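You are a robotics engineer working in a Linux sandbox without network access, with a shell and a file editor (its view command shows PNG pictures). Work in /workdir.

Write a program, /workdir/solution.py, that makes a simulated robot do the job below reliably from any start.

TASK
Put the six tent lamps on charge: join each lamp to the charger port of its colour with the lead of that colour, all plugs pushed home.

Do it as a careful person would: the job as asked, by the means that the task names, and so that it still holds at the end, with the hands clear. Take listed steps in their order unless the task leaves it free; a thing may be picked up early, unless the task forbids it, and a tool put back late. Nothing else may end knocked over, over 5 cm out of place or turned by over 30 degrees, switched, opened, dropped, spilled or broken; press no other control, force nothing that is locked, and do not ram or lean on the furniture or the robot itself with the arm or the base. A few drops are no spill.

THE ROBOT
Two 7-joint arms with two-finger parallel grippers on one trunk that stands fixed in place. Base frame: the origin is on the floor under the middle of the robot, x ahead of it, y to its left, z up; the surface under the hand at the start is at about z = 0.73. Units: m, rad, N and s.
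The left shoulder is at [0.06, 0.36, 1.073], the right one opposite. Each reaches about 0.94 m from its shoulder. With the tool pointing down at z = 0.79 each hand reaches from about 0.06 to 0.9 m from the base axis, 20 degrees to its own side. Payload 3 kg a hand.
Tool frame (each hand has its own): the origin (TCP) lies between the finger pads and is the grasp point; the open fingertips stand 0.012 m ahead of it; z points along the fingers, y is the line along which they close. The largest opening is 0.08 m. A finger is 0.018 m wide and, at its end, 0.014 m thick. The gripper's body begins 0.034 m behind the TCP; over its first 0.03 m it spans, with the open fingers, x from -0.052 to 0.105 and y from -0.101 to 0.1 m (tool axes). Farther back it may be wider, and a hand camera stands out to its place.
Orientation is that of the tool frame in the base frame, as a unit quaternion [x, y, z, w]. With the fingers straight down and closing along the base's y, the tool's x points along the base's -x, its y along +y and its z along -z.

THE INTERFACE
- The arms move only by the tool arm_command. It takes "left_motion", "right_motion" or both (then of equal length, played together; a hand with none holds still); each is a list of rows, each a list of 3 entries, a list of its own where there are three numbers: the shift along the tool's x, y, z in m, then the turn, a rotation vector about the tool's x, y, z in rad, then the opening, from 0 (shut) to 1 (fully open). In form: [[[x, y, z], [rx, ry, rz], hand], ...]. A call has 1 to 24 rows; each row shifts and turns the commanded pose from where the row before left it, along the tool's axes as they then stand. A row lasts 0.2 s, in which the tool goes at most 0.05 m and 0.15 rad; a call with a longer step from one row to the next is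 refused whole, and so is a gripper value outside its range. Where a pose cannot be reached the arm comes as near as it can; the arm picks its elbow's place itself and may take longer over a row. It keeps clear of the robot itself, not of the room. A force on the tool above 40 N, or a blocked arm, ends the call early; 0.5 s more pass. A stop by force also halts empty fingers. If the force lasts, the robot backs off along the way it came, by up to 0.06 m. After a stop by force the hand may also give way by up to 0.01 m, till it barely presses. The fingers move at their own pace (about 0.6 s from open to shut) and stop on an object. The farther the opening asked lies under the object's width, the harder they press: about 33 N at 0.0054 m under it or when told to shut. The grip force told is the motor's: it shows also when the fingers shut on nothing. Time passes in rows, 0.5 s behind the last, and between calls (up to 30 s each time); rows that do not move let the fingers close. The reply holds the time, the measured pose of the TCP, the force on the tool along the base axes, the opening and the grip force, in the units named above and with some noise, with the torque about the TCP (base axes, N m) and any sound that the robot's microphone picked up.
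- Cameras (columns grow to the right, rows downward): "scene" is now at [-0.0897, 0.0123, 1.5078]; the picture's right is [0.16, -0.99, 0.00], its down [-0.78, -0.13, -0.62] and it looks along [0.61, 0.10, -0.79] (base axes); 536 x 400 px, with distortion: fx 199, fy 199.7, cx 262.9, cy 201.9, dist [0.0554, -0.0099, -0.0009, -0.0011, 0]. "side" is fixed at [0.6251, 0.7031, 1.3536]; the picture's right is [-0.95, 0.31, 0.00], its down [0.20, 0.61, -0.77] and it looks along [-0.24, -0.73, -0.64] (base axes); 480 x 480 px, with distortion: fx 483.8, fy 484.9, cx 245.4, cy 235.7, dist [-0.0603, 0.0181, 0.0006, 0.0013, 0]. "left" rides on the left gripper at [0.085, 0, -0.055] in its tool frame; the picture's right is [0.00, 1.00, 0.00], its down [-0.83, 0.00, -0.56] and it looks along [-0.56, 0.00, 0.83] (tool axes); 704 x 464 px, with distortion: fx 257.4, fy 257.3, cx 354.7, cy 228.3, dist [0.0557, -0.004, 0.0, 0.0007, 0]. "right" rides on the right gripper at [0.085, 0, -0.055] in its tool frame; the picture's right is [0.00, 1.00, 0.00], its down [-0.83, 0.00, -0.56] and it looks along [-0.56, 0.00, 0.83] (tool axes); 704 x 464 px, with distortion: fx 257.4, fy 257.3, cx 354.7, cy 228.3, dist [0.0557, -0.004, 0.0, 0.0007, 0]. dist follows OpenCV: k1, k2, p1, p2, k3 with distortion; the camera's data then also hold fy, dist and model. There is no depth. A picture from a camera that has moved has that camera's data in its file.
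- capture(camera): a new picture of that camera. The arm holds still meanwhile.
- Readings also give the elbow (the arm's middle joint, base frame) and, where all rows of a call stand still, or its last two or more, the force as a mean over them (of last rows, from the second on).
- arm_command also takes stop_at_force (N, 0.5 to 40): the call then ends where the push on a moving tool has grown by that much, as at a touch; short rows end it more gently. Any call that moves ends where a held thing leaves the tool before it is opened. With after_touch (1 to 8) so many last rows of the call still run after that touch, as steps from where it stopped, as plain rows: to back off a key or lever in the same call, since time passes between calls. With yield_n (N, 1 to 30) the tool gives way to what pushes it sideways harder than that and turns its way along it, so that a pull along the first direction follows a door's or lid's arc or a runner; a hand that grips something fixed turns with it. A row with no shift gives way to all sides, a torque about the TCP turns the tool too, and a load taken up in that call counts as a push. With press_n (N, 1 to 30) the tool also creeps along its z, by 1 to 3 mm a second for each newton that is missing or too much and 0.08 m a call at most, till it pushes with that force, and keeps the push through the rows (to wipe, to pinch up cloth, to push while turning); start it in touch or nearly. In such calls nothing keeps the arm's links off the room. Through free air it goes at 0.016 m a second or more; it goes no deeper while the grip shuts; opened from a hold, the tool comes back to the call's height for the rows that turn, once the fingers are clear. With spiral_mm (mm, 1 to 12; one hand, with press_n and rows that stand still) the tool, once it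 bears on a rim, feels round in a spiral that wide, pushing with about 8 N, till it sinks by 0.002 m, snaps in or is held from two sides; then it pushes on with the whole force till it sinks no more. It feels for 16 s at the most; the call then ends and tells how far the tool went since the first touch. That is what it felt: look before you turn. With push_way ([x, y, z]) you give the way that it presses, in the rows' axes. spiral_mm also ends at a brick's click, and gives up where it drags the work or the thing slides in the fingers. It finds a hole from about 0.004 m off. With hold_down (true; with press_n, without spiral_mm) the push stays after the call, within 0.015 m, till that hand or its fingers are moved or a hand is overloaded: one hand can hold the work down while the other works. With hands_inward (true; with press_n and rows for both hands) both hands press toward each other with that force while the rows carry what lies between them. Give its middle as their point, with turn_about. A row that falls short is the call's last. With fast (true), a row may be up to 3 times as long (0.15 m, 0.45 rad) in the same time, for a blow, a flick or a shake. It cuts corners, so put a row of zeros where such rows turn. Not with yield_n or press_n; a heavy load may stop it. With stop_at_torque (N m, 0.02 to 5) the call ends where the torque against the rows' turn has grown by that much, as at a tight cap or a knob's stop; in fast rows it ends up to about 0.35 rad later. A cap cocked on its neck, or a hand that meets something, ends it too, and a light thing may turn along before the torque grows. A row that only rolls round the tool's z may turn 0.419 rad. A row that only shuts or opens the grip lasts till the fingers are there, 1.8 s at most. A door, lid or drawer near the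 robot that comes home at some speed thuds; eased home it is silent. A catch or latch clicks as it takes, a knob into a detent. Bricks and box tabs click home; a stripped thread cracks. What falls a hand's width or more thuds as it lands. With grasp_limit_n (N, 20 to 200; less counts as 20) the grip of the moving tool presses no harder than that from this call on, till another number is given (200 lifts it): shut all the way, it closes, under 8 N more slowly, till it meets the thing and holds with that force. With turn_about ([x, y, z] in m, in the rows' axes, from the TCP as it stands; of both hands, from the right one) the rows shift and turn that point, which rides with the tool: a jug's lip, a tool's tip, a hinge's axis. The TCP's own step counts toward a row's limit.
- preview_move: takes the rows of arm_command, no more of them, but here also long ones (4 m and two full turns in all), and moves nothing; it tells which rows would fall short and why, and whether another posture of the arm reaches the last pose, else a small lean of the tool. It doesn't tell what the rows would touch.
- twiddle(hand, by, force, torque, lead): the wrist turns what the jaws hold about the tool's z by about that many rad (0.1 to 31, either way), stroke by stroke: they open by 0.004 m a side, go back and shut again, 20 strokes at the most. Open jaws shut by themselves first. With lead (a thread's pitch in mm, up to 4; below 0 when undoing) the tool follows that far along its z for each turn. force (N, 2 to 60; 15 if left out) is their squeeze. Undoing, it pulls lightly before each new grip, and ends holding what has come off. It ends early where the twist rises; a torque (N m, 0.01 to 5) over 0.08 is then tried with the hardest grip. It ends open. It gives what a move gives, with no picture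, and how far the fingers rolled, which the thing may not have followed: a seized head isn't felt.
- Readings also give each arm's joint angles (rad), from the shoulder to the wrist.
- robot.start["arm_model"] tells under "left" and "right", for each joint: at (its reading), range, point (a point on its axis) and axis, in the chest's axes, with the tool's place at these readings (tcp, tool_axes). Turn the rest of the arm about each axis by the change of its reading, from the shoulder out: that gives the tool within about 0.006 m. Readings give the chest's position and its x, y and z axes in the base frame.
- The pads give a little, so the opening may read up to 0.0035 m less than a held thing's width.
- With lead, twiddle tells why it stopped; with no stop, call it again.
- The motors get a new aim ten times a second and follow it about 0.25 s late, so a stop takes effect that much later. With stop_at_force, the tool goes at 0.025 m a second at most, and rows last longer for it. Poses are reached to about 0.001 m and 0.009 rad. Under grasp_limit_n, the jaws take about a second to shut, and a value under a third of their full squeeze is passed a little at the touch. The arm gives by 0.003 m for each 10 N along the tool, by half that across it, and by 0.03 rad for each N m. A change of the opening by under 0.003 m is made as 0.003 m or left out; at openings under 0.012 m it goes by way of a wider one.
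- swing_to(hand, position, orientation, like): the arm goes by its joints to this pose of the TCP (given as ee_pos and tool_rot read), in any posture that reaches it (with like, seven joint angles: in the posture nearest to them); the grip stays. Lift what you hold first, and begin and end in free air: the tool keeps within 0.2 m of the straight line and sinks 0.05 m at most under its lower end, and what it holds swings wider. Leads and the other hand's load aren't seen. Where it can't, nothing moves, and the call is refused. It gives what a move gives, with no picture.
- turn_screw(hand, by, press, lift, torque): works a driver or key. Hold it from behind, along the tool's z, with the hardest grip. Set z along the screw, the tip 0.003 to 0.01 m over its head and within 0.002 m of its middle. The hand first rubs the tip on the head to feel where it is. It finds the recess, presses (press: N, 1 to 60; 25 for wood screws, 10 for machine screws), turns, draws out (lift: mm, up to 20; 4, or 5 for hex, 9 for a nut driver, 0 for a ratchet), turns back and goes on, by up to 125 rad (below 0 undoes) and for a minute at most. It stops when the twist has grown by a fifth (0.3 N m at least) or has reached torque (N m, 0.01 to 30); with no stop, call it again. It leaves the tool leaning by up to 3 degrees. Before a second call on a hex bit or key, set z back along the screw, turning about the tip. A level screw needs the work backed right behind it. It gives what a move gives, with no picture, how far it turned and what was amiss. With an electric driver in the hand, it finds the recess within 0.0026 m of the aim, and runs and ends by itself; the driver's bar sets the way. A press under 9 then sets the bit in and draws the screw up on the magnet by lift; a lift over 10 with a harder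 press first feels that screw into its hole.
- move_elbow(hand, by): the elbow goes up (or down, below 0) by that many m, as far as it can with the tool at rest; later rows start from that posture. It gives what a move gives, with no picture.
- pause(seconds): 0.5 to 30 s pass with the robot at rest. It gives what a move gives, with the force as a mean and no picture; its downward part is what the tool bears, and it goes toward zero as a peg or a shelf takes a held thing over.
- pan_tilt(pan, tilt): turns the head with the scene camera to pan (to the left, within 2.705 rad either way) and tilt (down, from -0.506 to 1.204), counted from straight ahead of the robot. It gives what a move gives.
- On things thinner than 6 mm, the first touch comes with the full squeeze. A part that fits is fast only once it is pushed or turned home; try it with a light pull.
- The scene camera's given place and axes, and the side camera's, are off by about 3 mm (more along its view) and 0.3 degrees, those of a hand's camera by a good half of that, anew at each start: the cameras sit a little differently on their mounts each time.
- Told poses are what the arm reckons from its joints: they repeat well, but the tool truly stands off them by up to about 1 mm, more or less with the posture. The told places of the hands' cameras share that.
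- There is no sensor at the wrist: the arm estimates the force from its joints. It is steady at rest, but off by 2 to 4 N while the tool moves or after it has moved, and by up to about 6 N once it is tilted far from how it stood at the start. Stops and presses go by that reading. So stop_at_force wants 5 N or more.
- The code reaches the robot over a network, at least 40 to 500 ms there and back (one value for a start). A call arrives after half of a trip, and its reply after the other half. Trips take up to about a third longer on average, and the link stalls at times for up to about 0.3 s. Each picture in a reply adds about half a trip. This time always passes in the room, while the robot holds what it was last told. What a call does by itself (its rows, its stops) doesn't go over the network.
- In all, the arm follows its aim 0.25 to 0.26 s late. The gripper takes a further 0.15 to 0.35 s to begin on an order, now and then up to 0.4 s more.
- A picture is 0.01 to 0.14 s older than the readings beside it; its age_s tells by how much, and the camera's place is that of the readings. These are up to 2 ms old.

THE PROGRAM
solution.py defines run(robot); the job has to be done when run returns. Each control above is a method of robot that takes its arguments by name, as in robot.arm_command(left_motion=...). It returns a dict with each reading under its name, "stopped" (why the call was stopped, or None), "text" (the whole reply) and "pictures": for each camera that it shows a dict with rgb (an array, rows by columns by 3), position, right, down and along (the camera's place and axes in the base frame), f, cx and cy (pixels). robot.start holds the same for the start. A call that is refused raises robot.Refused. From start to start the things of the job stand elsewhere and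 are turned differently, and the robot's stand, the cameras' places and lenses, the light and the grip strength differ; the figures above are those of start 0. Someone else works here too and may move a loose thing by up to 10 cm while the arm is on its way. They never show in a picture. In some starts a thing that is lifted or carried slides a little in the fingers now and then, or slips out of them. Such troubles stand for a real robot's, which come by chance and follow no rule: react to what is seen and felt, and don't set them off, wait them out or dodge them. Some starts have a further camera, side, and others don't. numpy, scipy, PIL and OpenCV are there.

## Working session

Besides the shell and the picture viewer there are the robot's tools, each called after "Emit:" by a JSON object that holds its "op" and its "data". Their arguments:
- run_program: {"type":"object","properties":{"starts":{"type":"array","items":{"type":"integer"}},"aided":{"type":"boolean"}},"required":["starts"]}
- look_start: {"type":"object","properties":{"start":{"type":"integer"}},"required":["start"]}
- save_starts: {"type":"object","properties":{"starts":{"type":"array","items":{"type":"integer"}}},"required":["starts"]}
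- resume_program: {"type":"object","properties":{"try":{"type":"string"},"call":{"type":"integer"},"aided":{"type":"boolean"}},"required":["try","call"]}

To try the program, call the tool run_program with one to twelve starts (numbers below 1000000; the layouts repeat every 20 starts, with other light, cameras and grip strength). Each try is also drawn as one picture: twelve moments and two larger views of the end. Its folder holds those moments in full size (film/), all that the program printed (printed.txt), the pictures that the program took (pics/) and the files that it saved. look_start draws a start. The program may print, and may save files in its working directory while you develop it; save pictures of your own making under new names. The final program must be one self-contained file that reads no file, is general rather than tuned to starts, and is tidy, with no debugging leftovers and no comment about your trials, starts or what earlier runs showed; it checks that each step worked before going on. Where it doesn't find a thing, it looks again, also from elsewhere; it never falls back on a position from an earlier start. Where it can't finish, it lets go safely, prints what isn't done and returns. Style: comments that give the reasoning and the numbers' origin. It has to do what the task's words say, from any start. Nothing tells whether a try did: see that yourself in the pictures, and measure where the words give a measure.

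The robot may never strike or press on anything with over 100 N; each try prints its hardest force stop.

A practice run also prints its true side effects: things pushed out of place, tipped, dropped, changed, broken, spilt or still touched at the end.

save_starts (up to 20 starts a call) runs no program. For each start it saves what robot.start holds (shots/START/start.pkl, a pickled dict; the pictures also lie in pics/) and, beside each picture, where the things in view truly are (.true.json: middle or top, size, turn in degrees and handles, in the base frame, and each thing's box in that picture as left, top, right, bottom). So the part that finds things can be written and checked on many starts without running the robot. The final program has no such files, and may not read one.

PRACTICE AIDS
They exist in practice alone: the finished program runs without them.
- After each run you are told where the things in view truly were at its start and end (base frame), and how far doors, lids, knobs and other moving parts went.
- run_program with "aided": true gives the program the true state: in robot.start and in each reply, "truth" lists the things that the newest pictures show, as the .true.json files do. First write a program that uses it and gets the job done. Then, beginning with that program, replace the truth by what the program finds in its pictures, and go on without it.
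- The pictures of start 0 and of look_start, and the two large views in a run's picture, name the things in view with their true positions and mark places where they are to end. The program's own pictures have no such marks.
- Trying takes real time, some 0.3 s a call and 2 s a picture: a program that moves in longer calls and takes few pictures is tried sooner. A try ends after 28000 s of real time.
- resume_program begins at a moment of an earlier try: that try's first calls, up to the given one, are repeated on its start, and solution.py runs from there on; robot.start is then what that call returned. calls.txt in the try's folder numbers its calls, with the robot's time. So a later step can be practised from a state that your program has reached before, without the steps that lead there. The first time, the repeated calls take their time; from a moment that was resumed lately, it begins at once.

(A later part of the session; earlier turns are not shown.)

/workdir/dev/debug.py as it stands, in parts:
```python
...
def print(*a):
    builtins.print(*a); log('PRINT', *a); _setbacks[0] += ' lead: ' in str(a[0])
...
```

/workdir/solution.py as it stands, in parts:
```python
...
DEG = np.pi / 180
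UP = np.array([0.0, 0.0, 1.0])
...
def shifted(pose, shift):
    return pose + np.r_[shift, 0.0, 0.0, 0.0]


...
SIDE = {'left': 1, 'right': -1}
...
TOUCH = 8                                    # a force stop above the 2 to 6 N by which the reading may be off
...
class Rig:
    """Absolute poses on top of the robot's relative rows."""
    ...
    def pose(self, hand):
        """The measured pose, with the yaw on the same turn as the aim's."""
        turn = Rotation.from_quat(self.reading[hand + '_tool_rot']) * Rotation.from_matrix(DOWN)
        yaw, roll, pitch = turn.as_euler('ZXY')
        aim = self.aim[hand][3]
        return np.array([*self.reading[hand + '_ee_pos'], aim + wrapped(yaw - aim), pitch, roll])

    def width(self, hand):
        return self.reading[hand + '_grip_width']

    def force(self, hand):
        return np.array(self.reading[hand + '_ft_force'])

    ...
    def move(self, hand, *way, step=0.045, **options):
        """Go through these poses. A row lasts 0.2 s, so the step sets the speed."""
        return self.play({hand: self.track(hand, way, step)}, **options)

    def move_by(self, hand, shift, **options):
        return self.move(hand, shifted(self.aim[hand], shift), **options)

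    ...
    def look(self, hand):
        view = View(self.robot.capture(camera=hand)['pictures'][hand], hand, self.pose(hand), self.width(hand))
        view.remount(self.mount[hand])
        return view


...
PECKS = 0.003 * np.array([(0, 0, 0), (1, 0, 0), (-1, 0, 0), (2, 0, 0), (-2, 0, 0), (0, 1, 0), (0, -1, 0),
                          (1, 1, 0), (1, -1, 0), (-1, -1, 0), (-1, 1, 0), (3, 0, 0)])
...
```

```bash
cd /workdir; sed -n 380,425p runs/043_start305/calls.txt | tr '\n' ';'; ls runs/043_start305/pics | tr '\n' ' ' | cut -c1-3000; echo; cat runs/045_start305/solution.py | tail -40; cat runs/045_start305/printed.txt
```

```text
380 843.3 s arm_command;381 843.7 s capture;382 844.4 s capture;383 846.4 s arm_command;384 846.8 s capture;385 847.5 s capture;386 852.3 s arm_command;387 852.8 s capture;388 854.9 s arm_command;389 858.0 s arm_command;390 858.5 s capture;391 860.9 s arm_command;392 864.2 s arm_command;393 867.1 s move_elbow;394 872.6 s arm_command;395 874.0 s arm_command;396 874.4 s capture;397 876.4 s arm_command;398 877.8 s arm_command;399 880.5 s arm_command;400 883.1 s arm_command;401 885.4 s arm_command;402 887.9 s arm_command;403 889.1 s arm_command;404 890.2 s arm_command;405 891.4 s arm_command;406 892.5 s arm_command;407 894.3 s arm_command;408 895.4 s arm_command;409 897.0 s arm_command;410 898.1 s arm_command;411 899.2 s arm_command;412 900.4 s arm_command;413 901.5 s arm_command;414 902.7 s arm_command;415 903.9 s arm_command;416 905.8 s arm_command;417 907.0 s arm_command;418 908.3 s arm_command;419 909.9 s arm_command;420 911.6 s arm_command;421 917.2 s swing_to;422 919.8 s swing_to;423 921.6 s arm_command;424 922.0 s capture;425 922.6 s capture;000_left.json 000_left.png 000_right.json 000_right.png 000_scene.json 000_scene.png 000_side.json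 000_side.png 002_left.json 002_left.png 003_right.json 003_right.png 006_left.json 006_left.png 007_right.json 007_right.png 009_left.json 009_left.png 010_right.json 010_right.png 013_left.json 013_left.png 014_right.json 014_right.png 017_right.json 017_right.png 021_right.json 021_right.png 036_right.json 036_right.png 055_left.json 055_left.png 056_right.json 056_right.png 059_right.json 059_right.png 063_right.json 063_right.png 071_right.json 071_right.png 089_left.json 089_left.png 090_right.json 090_right.png 093_right.json 093_right.png 096_right.json 096_right.png 110_right.json 110_right.png 138_left.json 138_left.png 139_right.json 139_right.png 141_left.json 141_left.png 142_right.json 142_right.png 145_right.json 145_right.png 148_right.json 148_right.png 160_right.json 160_right.png 176_left.json 176_left.png 177_right.json 177_right.png 198_left.json 198_left.png 214_left.json 214_left.png 215_right.json 215_right.png 217_left.json 217_left.png 225_left.json 225_left.png 226_right.json 226_right.png 228_left.json 228_left.png 229_right.json 229_right.png 231_left.json 231_left.png 235_left.json 235_left.png 241_left.json 241_left.png 260_left.json 260_left.png 261_right.json 261_right.png 263_right.json 263_right.png 276_left.json 276_left.png 277_right.json 277_right.png 279_right.json 279_right.png 283_right.json 283_right.png 295_right.json 295_right.png 310_left.json 310_left.png 311_right.json 311_right.png 314_left.json 314_left.png 317_left.json 317_left.png 323_left.json 323_left.png 340_left.json 340_left.png 341_right.json 341_right.png 343_left.json 343_left.png 347_left.json 347_left.png 358_left.json 358_left.png 388_left.json 388_left.png 389_right.json 389_right.png 391_left.json 391_left.png 398_left.json 398_left.png 399_right.json 399_right.png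 401_left.json 401_left.png 402_right.json 402_right.png 404_left.json 404_left.png 409_left.json 409_left.png 411_left.json 411_left.png 418_left.json 418_left.png 431_left.json 431_left.png 432_right.json 432_right.png 434_left.json 434_left.png 435_right.json 435_right.png 437_left.json 437_left.png 440_left.json 440_left.png 446_left.json 446_left.png 475_left.json 475_left.png 476_right.json 476_right.png 478_left.json 478_left.png 479_right.json 479_right.png 482_left.json 482_left.png 486_left.json 486_left.png 493_left.json 493_left.png 494_right.json 494_right.png 496_left.json 496_left.png 497_right.json 497_right.png 499_left.json 499_left.png 502_left.json 502_left.png 509_left.json 509_left.png 525_left.json 525_left.png 526_right.json 526_right.png 528_left.json 528_left.png 532_left.json 532_left.png 543_left.json 543_left.png 559_left.json 559_left.png 560_right.json 560_right.png 562_right.json 562_right.png 565_right.json 565_right.png 571_right.json 571_right.png 586_left.json 586_left.png 587_right.json 587_right.png 590_right.json 590_right.png 602_left.js

            views = scene.look_down()

    def undone(self):
        for kind, colour in HOLES:
            if (kind, colour) not in self.scene.filled:
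                yield f'no plug in the {colour} {kind}'
            elif (kind, colour) in self.loose:
                yield f'the plug in the {colour} {kind} has not snapped home'


def run(robot):
    job = Job(robot)
    try:
        job.work()
    except Exception as error:      # whatever ends the work, the hands are cleared and the state is told
        print(f'Stopped: {error}')
    job.rig.move_both({hand: [parked(hand)] for hand in SIDE})
    print('\n'.join(f'Not done: {what}.' for what in job.undone()) or 'All six lamps are on charge.')


def run(robot):
    np.set_printoptions(precision=4, suppress=True, linewidth=200)
    start = robot.start
    start.setdefault('chest position', [0, 0, 1.073])
    start.setdefault('arm_model', {h: {'point': [None, [0.06, 0.36 * s, 0]]} for h, s in SIDE.items()})
    rig = Rig(robot)
    hand = min(SIDE, key=lambda h: rig.aim[h][2]); rig.opening[hand] = 0
    def show(what):
        print(what, rig.pose(hand)[:3], rig.pose(hand)[3:] / DEG, 'aim z', rig.aim[hand][2].round(4), 'F', rig.force(hand), rig.width(hand), rig.reading[hand + '_grasp_force'], bool(rig.reading.get('stopped')))
    show('start'); print(start[hand + '_joint angles'])
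    top = rig.aim[hand].copy()
    for k in range(3):
        rig.move(hand, shifted(top, -0.022 * UP), step=0.002, stop_at_force=TOUCH); show('touch')
        rig.move(hand, rig.aim[hand], rig.aim[hand]); show('rest')
        rig.move(hand, top, step=0.01); show('up')
    for d in np.arange(0.006, 0.0165, 0.001):
        rig.move(hand, shifted(top, -d * UP), shifted(top, -d * UP)); show(f'{d:.3f}')
    rig.move(hand, top, step=0.01); top = shifted(top, [0.01, 0, 0]); rig.move(hand, top)
    for d in np.arange(0.008, 0.0195, 0.001):
        rig.move(hand, shifted(top, -d * UP), shifted(top, -d * UP)); show(f'hole {d:.3f}')
start [0.6086 0.0437 0.8376] [  0.1058 -45.178   -0.044 ] aim z 0.8376 F [0.2 0.1 0.8] 0.0124 27.3 False
[-1.356, -1.34, 2.058, 1.874, 1.489, 0.255, -0.017]
touch [0.6085 0.0438 0.8278] [ -0.0442 -45.3896  -0.1057] aim z 0.8278 F [-0.2 -0.4  0.8] 0.0124 27.2 True
rest [0.6085 0.0438 0.8278] [ -0.0442 -45.3896  -0.1057] aim z 0.8278 F [ 0.1 -0.2  0.9] 0.0124 26.8 False
up [0.6086 0.043  0.8373] [  0.1059 -44.9223  -0.0438] aim z 0.8376 F [ 0.4 -0.4 -1.3] 0.0124 26.6 False
touch [0.6085 0.0438 0.8297] [  0.1059 -44.9223  -0.0438] aim z 0.8297 F [-0.6 -0.5  1.7] 0.0124 26.9 True
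rest [0.6085 0.0438 0.8297] [  0.1059 -44.9223  -0.0438] aim z 0.8297 F [-0.5 -0.4  1.7] 0.0124 26.7 False
up [0.6085 0.0434 0.8371] [  0.     -45.2838   0.    ] aim z 0.8376 F [-0.6 -1.3  0.4] 0.0124 27.1 False
touch [0.6086 0.0437 0.8296] [  0.     -45.2838   0.    ] aim z 0.8296 F [ 0.2 -0.8  1.9] 0.0124 26.5 True
rest [0.6086 0.0437 0.8296] [ -0.0442 -45.3896  -0.1057] aim z 0.8296 F [ 0.4 -0.5  2. ] 0.0124 27.3 False
up [0.6086 0.0436 0.8375] [  0.1058 -45.2838  -0.0441] aim z 0.8376 F [-1.3 -1.2 -0.6] 0.0124 27.2 False
0.006 [0.6086 0.0437 0.8315] [  0.     -45.2838   0.    ] aim z 0.8316 F [ 0.2 -0.4  0.7] 0.0124 27.2 False
0.007 [0.6087 0.0436 0.8305] [  0.     -45.2838   0.    ] aim z 0.8306 F [ 0.  -0.4  1. ] 0.0124 27.2 False
0.008 [0.6085 0.0438 0.8297] [  0.     -45.2838   0.    ] aim z 0.8296 F [ 0.1 -0.3  1.6] 0.0124 26.4 False
0.009 [0.6088 0.0438 0.8297] [  0.     -45.2838   0.    ] aim z 0.8286 F [-1.8 -0.8  3.5] 0.0124 27.5 False
0.010 [0.6088 0.0438 0.8296] [  0.     -45.5395   0.    ] aim z 0.8276 F [-0.2 -1.   5.4] 0.0124 27.0 False
0.011 [0.6088 0.0438 0.8295] [  0.     -45.5395   0.    ] aim z 0.8266 F [-0.3 -1.1  7.4] 0.0124 26.7 False
0.012 [0.6087 0.0438 0.8295] [  0.1057 -45.5394  -0.0444] aim z 0.8256 F [-0.6 -1.2  9.4] 0.0124 27.0 False
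0.013 [0.6087 0.0438 0.8294] [  0.     -45.6451   0.    ] aim z 0.8246 F [-0.8 -1.4 11.3] 0.0124 26.8 False
0.014 [0.6087 0.0438 0.8293] [  0.     -45.7952   0.    ] aim z 0.8236 F [-1.  -1.6 13.3] 0.0124 26.5 False
0.015 [0.6087 0.0439 0.8293] [  0.     -45.9007   0.    ] aim z 0.8226 F [-1.3 -1.8 15.2] 0.0124 27.1 False
0.016 [0.6087 0.0439 0.8293] [  0.     -46.0062   0.    ] aim z 0.8216 F [-1.5 -2.  17.1] 0.0124 26.4 False
hole 0.008 [0.62   0.0434 0.8296] [  0.1057 -45.5394  -0.0444] aim z 0.8296 F [ 2.3 -0.1  0.8] 0.0124 26.9 False
hole 0.009 [0.62   0.0435 0.8296] [  0.1056 -45.645   -0.0444] aim z 0.8286 F [ 3.1 -0.4  2. ] 0.0124 26.8 False
hole 0.010 [0.6195 0.0438 0.829 ] [  0.1056 -45.645   -0.0444] aim z 0.8276 F [ 3.1 -0.4  2.5] 0.0124 27.4 False
hole 0.011 [0.6196 0.0434 0.828 ] [  0.1056 -45.645   -0.0444] aim z 0.8266 F [ 3.1 -0.8  3.4] 0.0124 27.2 False
hole 0.012 [0.6198 0.0436 0.8274] [  0.1056 -45.645   -0.0444] aim z 0.8256 F [ 3.1 -1.2  4.8] 0.0124 26.6 False
hole 0.013 [0.6198 0.0436 0.8271] [  0.1056 -45.645   -0.0444] aim z 0.8246 F [ 3.1 -1.1  5.5] 0.0124 27.0 False
hole 0.014 [0.6198 0.0436 0.8271] [  0.1056 -45.645   -0.0444] aim z 0.8236 F [ 3.  -1.2  6.1] 0.0124 27.0 False
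hole 0.015 [0.6194 0.0436 0.8267] [  0.1056 -45.7951  -0.0446] aim z 0.8226 F [ 2.9 -1.3  7.6] 0.0124 26.9 False
hole 0.016 [0.6196 0.0437 0.8255] [  0.1056 -45.7951  -0.0446] aim z 0.8216 F [ 2.3 -1.7  8.3] 0.0124 27.1 False
hole 0.017 [0.6196 0.0437 0.8252] [  0.     -45.9007   0.    ] aim z 0.8206 F [ 2.  -1.8  9.5] 0.0124 27.4 False
hole 0.018 [0.6195 0.0436 0.8248] [  0.     -45.9007   0.    ] aim z 0.8196 F [ 1.8 -2.  11.3] 0.0124 26.9 False
hole 0.019 [0.6194 0.0436 0.8247] [  0.    -46.051   0.   ] aim z 0.8186 F [ 1.7 -2.1 11.9] 0.0124 27.0 False
```

```bash
cd /workdir; grep -h "lead:" runs/03[5-9]_*/printed.txt runs/04[0-3]_*/printed.txt | sed 's/^.*lead: //' | sort | uniq -c | sort -rn; ls -d runs/03[5-9]_* runs/04[0-3]_* | wc -l; cat runs/043_start305/pics/398_left.json | head -30; cat dev/pm.py; grep -c capture runs/043_start305/calls.txt; awk '/capture/{n++; if ($1>=376 && $1<=426) print n, $0}' runs/043_start305/calls.txt; ls runs/043_start305/pics/*.png | grep -v 000_ | awk '{n++; if (n>=70 && n<=100) printf "%d:%s ", n, substr($0,24)}'
```

```text
     14 something is under the fingers
      5 the port was not felt
      4 the plug is not where it was
      3 the plug did not go home
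      3 the jaws closed on the wrong width
      2 the lamp was not felt
      1 the rake was held up
      1 the pin did not find the hole
47
{"position": [0.5873, 0.1334, 1.0594], "right": [0.0001, 1.0, 0.0021], "down": [0.9399, -0.0008, 0.3415], "along": [0.3415, 0.0019, -0.9399], "f": 257.4, "cx": 354.7, "cy": 228.3, "fy": 257.3, "dist": [0.0557, -0.004, 0.0, 0.0007, 0], "model": "radial", "age_s": 0.032}"""pm.py TRY cols x0,y0,x1,y1 scale names...: montage of a try's pictures."""
import sys,glob,cv2,numpy as np
d,cols,box,sc=sys.argv[1],int(sys.argv[2]),[int(v) for v in sys.argv[3].split(',')],float(sys.argv[4])
t=[]
for n in sys.argv[5:]:
    f=glob.glob(f'/workdir/runs/{d}/pics/{int(n):03d}_*.png')[0]
    im=cv2.resize(cv2.imread(f)[box[1]:box[3],box[0]:box[2]],None,fx=sc,fy=sc,interpolation=cv2.INTER_CUBIC)
    cv2.putText(im,f.split('/')[-1][:5],(5,20),0,0.7,(0,255,255),2); t.append(im)
while len(t)%cols: t.append(0*t[0])
cv2.imwrite('/workdir/dev/a.png',np.vstack([np.hstack(t[i:i+cols]) for i in range(0,len(t),cols)]))
117
71 381 843.7 s capture
72 382 844.4 s capture
73 384 846.8 s capture
74 385 847.5 s capture
75 387 852.8 s capture
76 390 858.5 s capture
77 396 874.4 s capture
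78 424 922.0 s capture
79 425 922.6 s capture
70:418_left.png 71:431_left.png 72:432_right.png 73:434_left.png 74:435_right.png 75:437_left.png 76:440_left.png 77:446_left.png 78:475_left.png 79:476_right.png 80:478_left.png 81:479_right.png 82:482_left.png 83:486_left.png 84:493_left.png 85:494_right.png 86:496_left.png 87:497_right.png 88:499_left.png 89:502_left.png 90:509_left.png 91:525_left.png 92:526_right.png 93:528_left.png 94:532_left.png 95:543_left.png 96:559_left.png 97:560_right.png 98:562_right.png 99:565_right.png 100:571_right.png 
```

```bash
cd /workdir; python3 dev/pm.py 043_start305 2 152,40,552,340 1.5 437 440 446 475
```

```text
(no output)
```

View /workdir/dev/a.png

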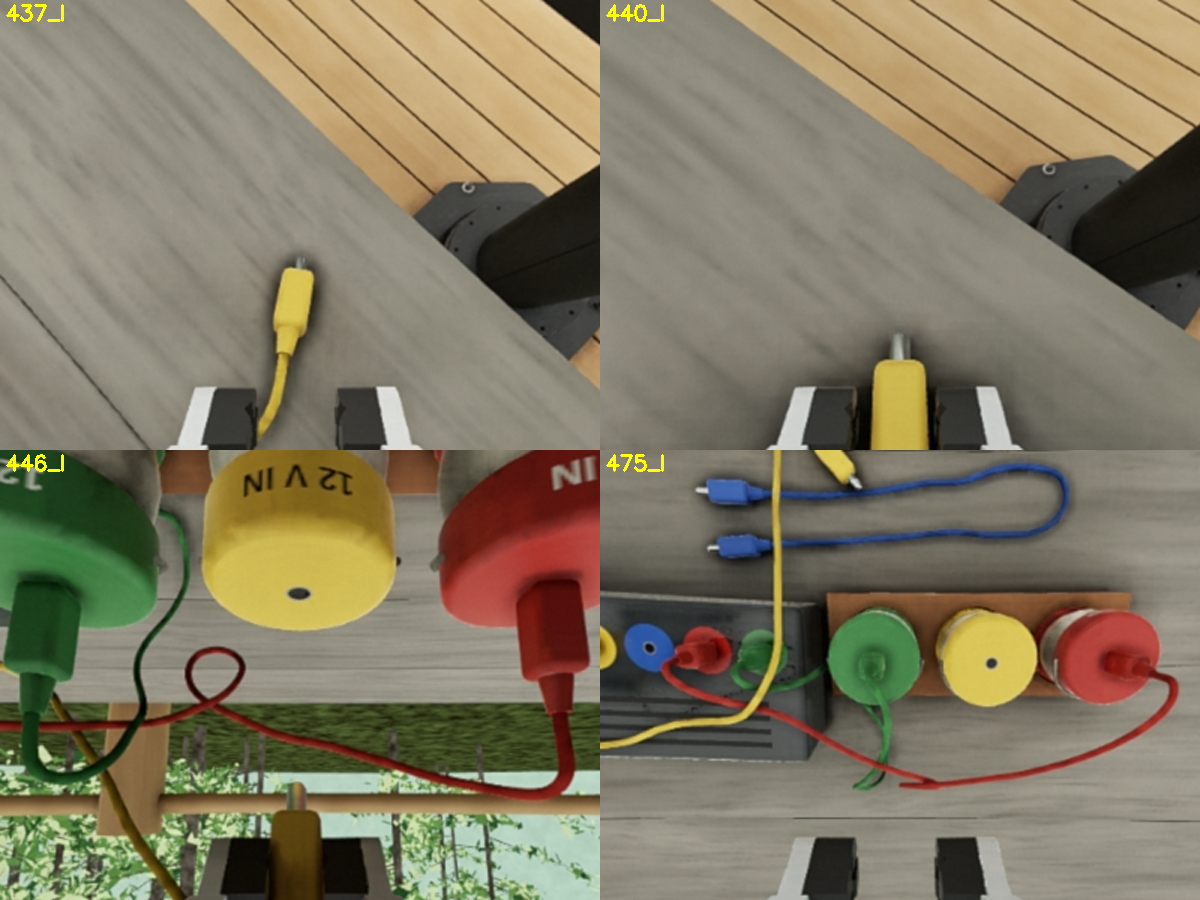

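```bash
cd /workdir; cat > dev/res_show.py <<'EOF'


def run(robot):
    np.set_printoptions(precision=4, suppress=True, linewidth=200)
    start = robot.start
    start.setdefault('chest position', [0, 0, 1.073])
    start.setdefault('arm_model', {h: {'point': [None, [0.06, 0.36 * s, 0]]} for h, s in SIDE.items()})
    rig = Rig(robot)
    hand = min(SIDE, key=lambda h: rig.aim[h][2]); rig.opening[hand] = 0
    def show(what):
        print(what, rig.pose(hand)[:3], rig.pose(hand)[3:] / DEG, 'aim z', rig.aim[hand][2].round(4), 'F', rig.force(hand), rig.width(hand), rig.reading[hand + '_grasp_force'], bool(rig.reading.get('stopped')))
    show('start'); print(start[hand + '_joint angles'])
    rig.look(hand)
    top = rig.aim[hand].copy()
    for k in range(3):
        rig.move(hand, shifted(top, -0.022 * UP), step=0.002, stop_at_force=TOUCH); show('touch')
        level = rig.pose(hand); level[[0, 1, 3, 4, 5]] = top[[0, 1, 3, 4, 5]]; level[0] += 0.01
        rig.look(hand)
        for offset in PECKS[:3]:
            lifted, above = rig.aim[hand].copy(), shifted(level, offset + 0.003 * UP)
            lifted[2] = above[2]
            rig.move(hand, lifted, lifted, above, above, shifted(above, -0.008 * UP), step=0.004); show(f'dab {offset}')
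            if k == 0: rig.look(hand)
        rig.move_by(hand, 0.012 * UP, step=0.01)
        rig.move(hand, top, step=0.01); show('up')
EOF
cat src/[a-y]_*.py dev/res_show.py > solution.py
```

```text
(no output)
```

Emit:
{"op": "resume_program", "data": {"try": "043_start305", "call": 398}}

```text
start 305: the program ran to its end; ended at 926 s after 25 calls; force stops 1, the hardest at 40 N; side effects: none; picture: runs/046_start305/film.png
truly, at the start (base frame, m): red lead middle [0.543, -0.24, 0.733]; red plug middle [0.528, -0.107, 0.736], turned 118.0 degrees; red plug middle [0.562, -0.107, 0.736], turned 55.0 degrees; yellow lead middle [0.45, 0.16, 0.735]; yellow plug middle [0.394, 0.066, 0.736], turned -167.0 degrees; yellow plug middle [0.415, 0.015, 0.736], turned -48.0 degrees; green lead middle [0.367, -0.269, 0.732]; green plug middle [0.38, -0.135, 0.736], turned 4.0 degrees; green plug middle [0.413, -0.142, 0.736], turned -13.0 degrees; blue lead middle [0.536, 0.147, 0.733]; blue plug middle [0.528, 0.014, 0.736], turned -69.0 degrees; blue plug middle [0.562, 0.014, 0.736], turned 92.0 degrees; orange lead middle [0.467, -0.204, 0.733]; orange plug middle [0.433, -0.074, 0.736], turned 104.0 degrees; orange plug middle [0.467, -0.07, 0.736], turned 142.0 degrees; white lead middle [0.474, 0.143, 0.734]
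truly, at the end (base frame, m): red lead middle [0.542, -0.24, 0.733]; red plug middle [0.527, -0.107, 0.737], turned 84.0 degrees; red plug middle [0.562, -0.107, 0.736], turned 55.0 degrees; yellow lead middle [0.562, -0.05, 0.789]; yellow plug middle [0.626, -0.064, 0.82], turned -180.0 degrees; yellow plug middle [0.457, 0.035, 0.737], turned -10.0 degrees; green lead middle [0.693, 0.133, 0.762]; green plug middle [0.558, -0.012, 0.749], turned 105.0 degrees; green plug middle [0.729, 0.304, 0.739], turned -74.0 degrees; blue lead middle [0.536, 0.147, 0.733]; blue plug middle [0.528, 0.014, 0.736], turned -66.0 degrees; blue plug middle [0.562, 0.014, 0.736], turned 88.0 degrees; orange lead middle [0.689, -0.208, 0.81]; orange plug middle [0.63, -0.29, 0.838], turned 90.0 degrees; orange plug middle [0.624, -0.136, 0.814], turned 0.0 degrees; white lead middle [0.438, 0.074, 0.734]
start [0.6115 0.1896 0.8626] [ -0.0439 -45.0283  -0.1058] aim z 0.8626 F [-1.3 -0.3  2.6] 0.0 21.0 False
[-0.913, 0.857, 1.183, 2.318, -2.279, 0.796, 1.897]
touch [0.6121 0.1897 0.8407] [ -0.1936 -45.0285  -0.1678] aim z 0.8406 F [0.3 0.6 3.6] 0.0 20.6 False
dab [0. 0. 0.] [0.622  0.1899 0.8389] [ -0.0441 -45.2838  -0.1058] aim z 0.8357 F [-0.8  2.4 13.1] 0.0 21.7 False
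dab [0.003 0.    0.   ] [0.6245 0.19   0.8389] [  0.    -45.178   0.   ] aim z 0.8357 F [-1.1  3.5 12.7] 0.0 21.4 False
dab [-0.003  0.     0.   ] [0.6195 0.1896 0.8389] [ -0.1499 -45.2839  -0.0616] aim z 0.8357 F [-0.3  0.7 12.7] 0.0 20.3 False
up [0.6112 0.1895 0.8621] [ -0.1936 -45.0285  -0.1678] aim z 0.8626 F [-0.7 -0.6  3.9] 0.0 21.9 False
touch [0.6121 0.19   0.8404] [ -0.1936 -45.0285  -0.1678] aim z 0.8406 F [-1.8 -0.1  3.6] 0.0 21.1 False
dab [0. 0. 0.] [0.6223 0.1901 0.8389] [ -0.044  -45.178   -0.1058] aim z 0.8354 F [-0.9  1.2 11.2] 0.0 21.3 False
dab [0.003 0.    0.   ] [0.6249 0.1897 0.839 ] [ -0.044  -45.178   -0.1058] aim z 0.8354 F [-2.2  0.4 12.5] 0.0 21.4 False
dab [-0.003  0.     0.   ] [0.6189 0.1898 0.8389] [ -0.1499 -45.2839  -0.0616] aim z 0.8354 F [-1.7  0.8 12.3] 0.0 21.0 False
up [0.6124 0.19   0.8624] [ -0.1936 -45.0285  -0.1678] aim z 0.8626 F [-0.8  0.8  2.4] 0.0 20.9 False
touch [0.6127 0.1892 0.8409] [ -0.1937 -45.1343  -0.1676] aim z 0.8406 F [-1.4 -0.3  3.6] 0.0 21.0 False
dab [0. 0. 0.] [0.6226 0.1895 0.8389] [ -0.1939 -45.1783  -0.1676] aim z 0.8359 F [-1.1 -0.2 11.4] 0.0 20.9 False
dab [0.003 0.    0.   ] [0.6254 0.1901 0.8389] [ -0.044  -45.178   -0.1058] aim z 0.8359 F [-1.4  1.2 12.3] 0.0 21.3 False
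dab [-0.003  0.     0.   ] [0.6196 0.1893 0.8388] [ -0.1499 -45.1781  -0.0618] aim z 0.8359 F [-0.4  1.4 12.4] 0.0 21.2 False
up [0.6124 0.1901 0.8626] [ -0.1936 -45.0285  -0.1678] aim z 0.8626 F [-0.3 -0.7  2.5] 0.0 21.0 False
```

```bash
cd /workdir; cp dev/solution_043.py solution.py; cat dev/debug.py; ls runs/04[0-2]*/log.txt | wc -l; grep -n "push" runs/042_start312/log.txt | head -20
```

```text
# ==== development logging (not part of the final program)
import builtins, pickle, time as _time
np.set_printoptions(precision=4, suppress=True, linewidth=200)
_T0 = _time.time()
def log(*a):
    with open('log.txt', 'a') as f: builtins.print(*a, file=f)
def deg(p): return f'[{p[0]:.4f} {p[1]:.4f} {p[2]:.4f} | {p[3]/DEG:.0f} {p[4]/DEG:.0f} {p[5]/DEG:.0f}]'
_play = Rig.play
_calls = [0]; _robot = []; _job = []
def _extra(r): return [l[:330] for l in r['text'].split('\n') if not l.startswith(('time', 'left_', 'right_', 'chest', 'head', 'left joints', 'right joints', 'stops'))]
class Spy:
    def __init__(s, r): s._r = r; s.start = r.start; s.Refused = r.Refused; _robot.append(s)
    def __getattr__(s, n):
        def f(**k):
            _calls[0] += 1
            try: r = getattr(s._r, n)(**k)
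            except s.Refused as e:
                log('   REFUSED', n, e); raise
            if n in ('swing_to', 'move_elbow'):
                h = k['hand']; log(f"   #{_calls[0]} t={r['time']:.0f} {n} {h} el{np.round(r[h+'_elbow'],2)} q{np.round(r[h+'_joint angles'],1)}", _extra(r) or '')
            return r
        return f
def _logged(self, tracks, **o):
    ok = _play(self, tracks, **o); r = self.reading
    for h in tracks:
        log(f"   #{_calls[0]} t={r['time']:.0f}/{_time.time()-_T0:.0f} {h[0]} {deg(self.pose(h))} e{((self.pose(h)-tracks[h][-1])[:3]*1000).round(1)} F{r[h+'_ft_force']} w{self.width(h)} q{np.round(r[h+'_joint angles'],1)}", {k: v for k, v in o.items() if k != 'push_way'} or '', _extra(r) or '')
    return ok
Rig.play = _logged
_look = Rig.look
def _looked(self, hand):
    v = _look(self, hand); v.number = _calls[0]; log('   look', hand, _calls[0]); p = self.pose(hand)
    pickle.dump(dict(v.__dict__, rgb=v.rgb.astype(np.uint8), clear=None, mount=self.mount[hand], tool=p[:3], tool_axes=axes(p), opening=self.width(hand)), open(f'v{_calls[0]:04d}.pkl', 'wb'))
    return v
Rig.look = _looked
_next = Planner.next_step
def _nexted(self, table):
    pickle.dump({k: v for k, v in self.scene.__dict__.items() if k != 'rig'} | dict(spots=self.spots, failures=[Record(hand=f.hand, key=f.key, at=f.at) for f in self.tried], mount=self.rig.mount, posture=self.rig.posture), open(f's{_calls[0]:04d}.pkl', 'wb'))
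    o = _next(self, table)
    if o: log('STEP', o.step, o.hand, o.key, 'cost', round(float(o.cost), 2), 'at', o.at[:2].round(3), 'buried', table.lie(o.key[1]).covered, f'{table.lie(o.key[1]).bare_from(o.plug.point if hasattr(o, "plug") else o.at):.2f}', 'lean', round(getattr(o, 'lean', 0) / DEG), *(['way', round(wrapped(o.way) / DEG), o.far] if hasattr(o, 'far') else ['SLIDE'] if getattr(o, 'run_up', 0) else []), 'call', _calls[0])
    else: log('STEP none', len(self.scene.filled))
    return o
Planner.next_step = _nexted
def _wrap(cls, name, show):
    f = getattr(cls, name)
    def g(self, *a, **k):
        r = f(self, *a, **k); t = show(self, r, *a, **k)
        if t: log(name, t)
        return r
    setattr(cls, name, g)
_wrap(TableMap, 'same_plug', lambda j, r, p, w: f'{((r.point - p.point)[:2] * 1000).round(1)} {wrapped(r.yaw - p.yaw) / DEG:.0f} q{r.quality:.2f}' if r else 'NONE')
_wrap(Job, 'feel_for_hole', lambda j, r, h, k: f'{k} face {(r - upright(j.hold, j.scene.holes[k])[2]) * 1000:.1f} peck {((j.rig.aim[h] - upright(j.hold, j.scene.holes[k]))[:2] * 1000).round()} sank {(r - j.rig.pose(h)[2]) * 1000:.1f}' + (j.__dict__.update(_face=r) or ''))
_wrap(Job, 'push', lambda j, r, h, rest: f'{r} depth {(getattr(j, "_face", 0) - j.rig.pose(h)[2]) * 1000:.1f}')
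_wrap(Job, 'grip_standing', lambda j, r, h, k, d: f'{k}')
_wrap(Job, 'press_again', lambda j, r, o, t: f'{o.key}')
_wrap(Scene, 'find_row', lambda j, r: f'{j.middle} {len(j.holes)} mounts {[(m * 1000).round(1) for m in j.rig.mount.values()]}')
_sight = Job.sight_hole
def _sighted(self, hand, key):
    before, n = self.scene.holes[key].copy(), _calls[0]; r = _sight(self, hand, key)
    log('sight_hole', key, r, ((self.scene.holes[key] - before) * 1000).round(1), 'calls', _calls[0] - n); return r
Job.sight_hole = _sighted
_review = Scene.review_holes
def _reviewed(self, views):
    h, f = dict(self.holes), set(self.filled); _review(self, views)
    for k in h:
        if np.any(h[k] != self.holes[k]): log('REVIEW moved', k, ((self.holes[k] - h[k]) * 1000).round(1))
    if f != self.filled: log('REVIEW open', f - self.filled)
Scene.review_holes = _reviewed
MAX_SETBACKS = 99
_setbacks = [0]
class _Abort(BaseException): pass
_withdraw = Job.withdraw
def _withdrawn(self, *a):
    _withdraw(self, *a)
    if _setbacks[0] >= MAX_SETBACKS:
        self.scene.look_down(); raise _Abort
Job.withdraw = _withdrawn
# test of the recovery: open the jaws for a moment at a random carry
SLIPS = 0
_carry = Job.carry; _slip = Record(left=None, count=0, rng=None)
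def _carried(self, hand, *way, **k):
    if SLIPS and _slip.rng is None:
        _slip.rng = np.random.default_rng(int(abs(sum(_robot[0].start['pictures']['scene']['position'])) * 1e6))
        _slip.left = set(_slip.rng.choice(75, SLIPS, replace=False).tolist())
    _slip.count += 1
    if SLIPS and _slip.count - 1 in _slip.left:
        import sys
        log('INJECT slip before carry', _slip.count, 'from', sys._getframe(1).f_code.co_name, sys._getframe(2).f_code.co_name, deg(self.rig.aim[hand]), 'call', _calls[0])
        self.rig.grip(hand, 0.022); self.rig.grip(hand, 0)
    return _carry(self, hand, *way, **k)
Job.carry = _carried
_work = Job.work
def _worked(self):
    try: _work(self)
    except Exception:
        import traceback; log(traceback.format_exc()); raise
Job.work = _worked
def print(*a):
    builtins.print(*a); log('PRINT', *a); _setbacks[0] += ' lead: ' in str(a[0])
_run = run
def run(robot):
    try: _run(Spy(robot))
    except _Abort: print('aborted')
2grep: runs/042_start312/log.txt: No such file or directory
```

```bash
cd /workdir; ls runs/*/log.txt | wc -l; ls runs/*/log.txt | cut -d/ -f2 | cut -d_ -f1 | uniq -c | tr '\n' ' '; echo; grep -H -E "^(feel_for_hole|push|grip_standing)" runs/*/log.txt | grep -B1 -A3 "push False" | cut -c6-150 | head -120
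```

```text
129
      1 006       1 007      12 008       1 009       1 010       1 011       1 012       1 013       4 014       1 015       1 016       1 017       1 018       1 019       4 020       8 021      12 022       1 023       1 024      12 025      12 026      12 027      12 028       1 031       1 032       1 033       1 034       1 035      12 036       6 037       1 038       1 039       1 040       1 041 
020_start0/log.txt:feel_for_hole ('port', 'orange') face 1.7 peck [-3.  0.] sank 2.3
020_start0/log.txt:push False depth 3.7
020_start0/log.txt:grip_standing ('port', 'orange')
020_start0/log.txt:push False depth 5.8
020_start0/log.txt:grip_standing ('port', 'orange')
020_start0/log.txt:push True depth 8.4
020_start0/log.txt:grip_standing ('port', 'orange')

020_start2/log.txt:feel_for_hole ('port', 'red') face 2.7 peck [0. 0.] sank 2.9
020_start2/log.txt:push False depth 5.7
020_start2/log.txt:grip_standing ('port', 'red')
020_start2/log.txt:push True depth 12.0
020_start2/log.txt:grip_standing ('port', 'red')
020_start2/log.txt:feel_for_hole ('port', 'red') face -0.5 peck [0. 0.] sank 2.6
020_start2/log.txt:push False depth 8.0
020_start2/log.txt:grip_standing ('port', 'red')
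020_start2/log.txt:push False depth 5.5
020_start2/log.txt:grip_standing ('port', 'red')
020_start2/log.txt:push True depth 5.3
020_start2/log.txt:grip_standing ('port', 'red')

020_start3/log.txt:feel_for_hole ('lamp', 'green') face 0.7 peck [3. 0.] sank 1.9
020_start3/log.txt:push False depth 5.3
020_start3/log.txt:grip_standing ('lamp', 'green')
020_start3/log.txt:push True depth 9.7
020_start3/log.txt:feel_for_hole ('port', 'orange') face 1.6 peck [0. 0.] sank 2.7

021_start24/log.txt:feel_for_hole ('port', 'white') face -3.8 peck [0. 0.] sank 2.7
021_start24/log.txt:push False depth 7.4
021_start24/log.txt:grip_standing ('port', 'white')
021_start24/log.txt:push True depth 4.1
021_start24/log.txt:feel_for_hole ('lamp', 'white') face -0.1 peck [0. 0.] sank 3.6

021_start27/log.txt:feel_for_hole ('port', 'blue') face 0.9 peck [0. 0.] sank 2.6
021_start27/log.txt:push False depth 3.8
021_start27/log.txt:grip_standing ('port', 'blue')
021_start27/log.txt:push True depth 11.9
021_start27/log.txt:feel_for_hole ('lamp', 'blue') face -1.8 peck [0. 0.] sank 2.3

021_start29/log.txt:feel_for_hole ('port', 'green') face 1.9 peck [3. 0.] sank 2.7
021_start29/log.txt:push False depth 4.4
021_start29/log.txt:grip_standing ('port', 'green')
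021_start29/log.txt:push True depth 11.6
021_start29/log.txt:feel_for_hole ('lamp', 'green') face -0.4 peck [0. 0.] sank 2.7

021_start31/log.txt:feel_for_hole ('port', 'white') face -3.2 peck [0. 0.] sank 2.5
021_start31/log.txt:push False depth 6.7
021_start31/log.txt:grip_standing ('port', 'white')
021_start31/log.txt:push True depth 5.5
021_start31/log.txt:feel_for_hole ('lamp', 'white') face -2.6 peck [0. 0.] sank 2.6

021_start31/log.txt:feel_for_hole ('port', 'red') face 0.4 peck [0. 0.] sank 2.6
021_start31/log.txt:push False depth 3.8
021_start31/log.txt:grip_standing ('port', 'red')
021_start31/log.txt:push False depth 9.1
021_start31/log.txt:grip_standing ('port', 'red')
021_start31/log.txt:push True depth 6.6
021_start31/log.txt:feel_for_hole ('lamp', 'red') face 0.2 peck [0. 0.] sank 3.4

022_start32/log.txt:feel_for_hole ('port', 'green') face 4.1 peck [3. 0.] sank 2.8
022_start32/log.txt:push False depth 4.9
022_start32/log.txt:grip_standing ('port', 'green')
022_start32/log.txt:push True depth 14.7
022_start32/log.txt:feel_for_hole ('lamp', 'green') face 0.4 peck [0. 0.] sank 2.9

022_start32/log.txt:feel_for_hole ('port', 'blue') face 0.4 peck [0. 0.] sank 2.5
022_start32/log.txt:push False depth 4.1
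022_start32/log.txt:grip_standing ('port', 'blue')
022_start32/log.txt:push True depth 11.6
022_start32/log.txt:feel_for_hole ('lamp', 'blue') face -1.5 peck [0. 0.] sank 2.5

022_start33/log.txt:feel_for_hole ('lamp', 'yellow') face 0.1 peck [0. 0.] sank 2.5
022_start33/log.txt:push False depth 4.4
022_start33/log.txt:grip_standing ('lamp', 'yellow')
022_start33/log.txt:push True depth 10.5
022_start33/log.txt:feel_for_hole ('port', 'white') face -1.0 peck [0. 0.] sank 2.6

022_start33/log.txt:feel_for_hole ('port', 'blue') face 1.7 peck [0. 0.] sank 2.8
022_start33/log.txt:push False depth 4.4
022_start33/log.txt:grip_standing ('port', 'blue')
022_start33/log.txt:push True depth 12.3
022_start33/log.txt:feel_for_hole ('lamp', 'blue') face 0.0 peck [3. 0.] sank 2.9

022_start34/log.txt:feel_for_hole ('port', 'white') face 1.1 peck [0. 0.] sank 2.6
022_start34/log.txt:push False depth 5.2
022_start34/log.txt:grip_standing ('port', 'white')
022_start34/log.txt:push True depth 13.2
022_start34/log.txt:feel_for_hole ('lamp', 'white') face 0.6 peck [0. 0.] sank 2.9

022_start42/log.txt:feel_for_hole ('port', 'green') face 13.0 peck [-3.  0.] sank 2.2
022_start42/log.txt:push False depth 3.2
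022_start47/log.txt:feel_for_hole ('port', 'orange') face 0.0 peck [0. 0.] sank 2.8
022_start47/log.txt:push True depth 9.5
022_start47/log.txt:feel_for_hole ('lamp', 'orange') face -1.9 peck [0. 0.] sank 2.4
022_start47/log.txt:push False depth 3.6
022_start47/log.txt:grip_standing ('port', 'orange')
022_start47/log.txt:feel_for_hole ('port', 'orange') face 0.4 peck [0. 0.] sank 2.5
022_start47/log.txt:push True depth 9.7
022_start47/log.txt:feel_for_hole ('lamp', 'orange') face 0.2 peck [0. 0.] sank 2.4
022_start47/log.txt:push False depth 5.6
022_start47/log.txt:grip_standing ('lamp', 'orange')
022_start47/log.txt:push True depth 11.0
022_start47/log.txt:feel_for_hole ('port', 'green') face -0.5 peck [0. 0.] sank 2.3

022_start47/log.txt:feel_for_hole ('port', 'blue') face 2.0 peck [0. 0.] sank 2.8
022_start47/log.txt:push False depth 3.9
022_start47/log.txt:grip_standing ('port', 'blue')
022_start47/log.txt:push True depth 11.6
022_start47/log.txt:feel_for_hole ('lamp', 'blue') face -1.1 peck [0. 0.] sank 2.9

022_start48/log.txt:feel_for_hole ('port', 'red') face 0.3 peck [0. 0.] sank 2.4
022_start48/log.txt:push False depth 5.8
022_start48/log.txt:grip_standing ('port', 'red')
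022_start48/log.txt:push True depth 9.4
022_start48/log.txt:grip_standing ('port', 'red')

025_start43/log.txt:feel_for_hole ('port', 'red') face -1.8 peck [-3.  0.] sank 2.5
025_start43/log.txt:push False depth 3.4
025_start43/log.txt:grip_standing ('port', 'red')
025_start43/log.txt:push True depth 10.8
```

```bash
cd /workdir; cat src/[a-y]_*.py > solution.py; cmp solution.py dev/solution_043.py && echo clean
```

```text
clean
```

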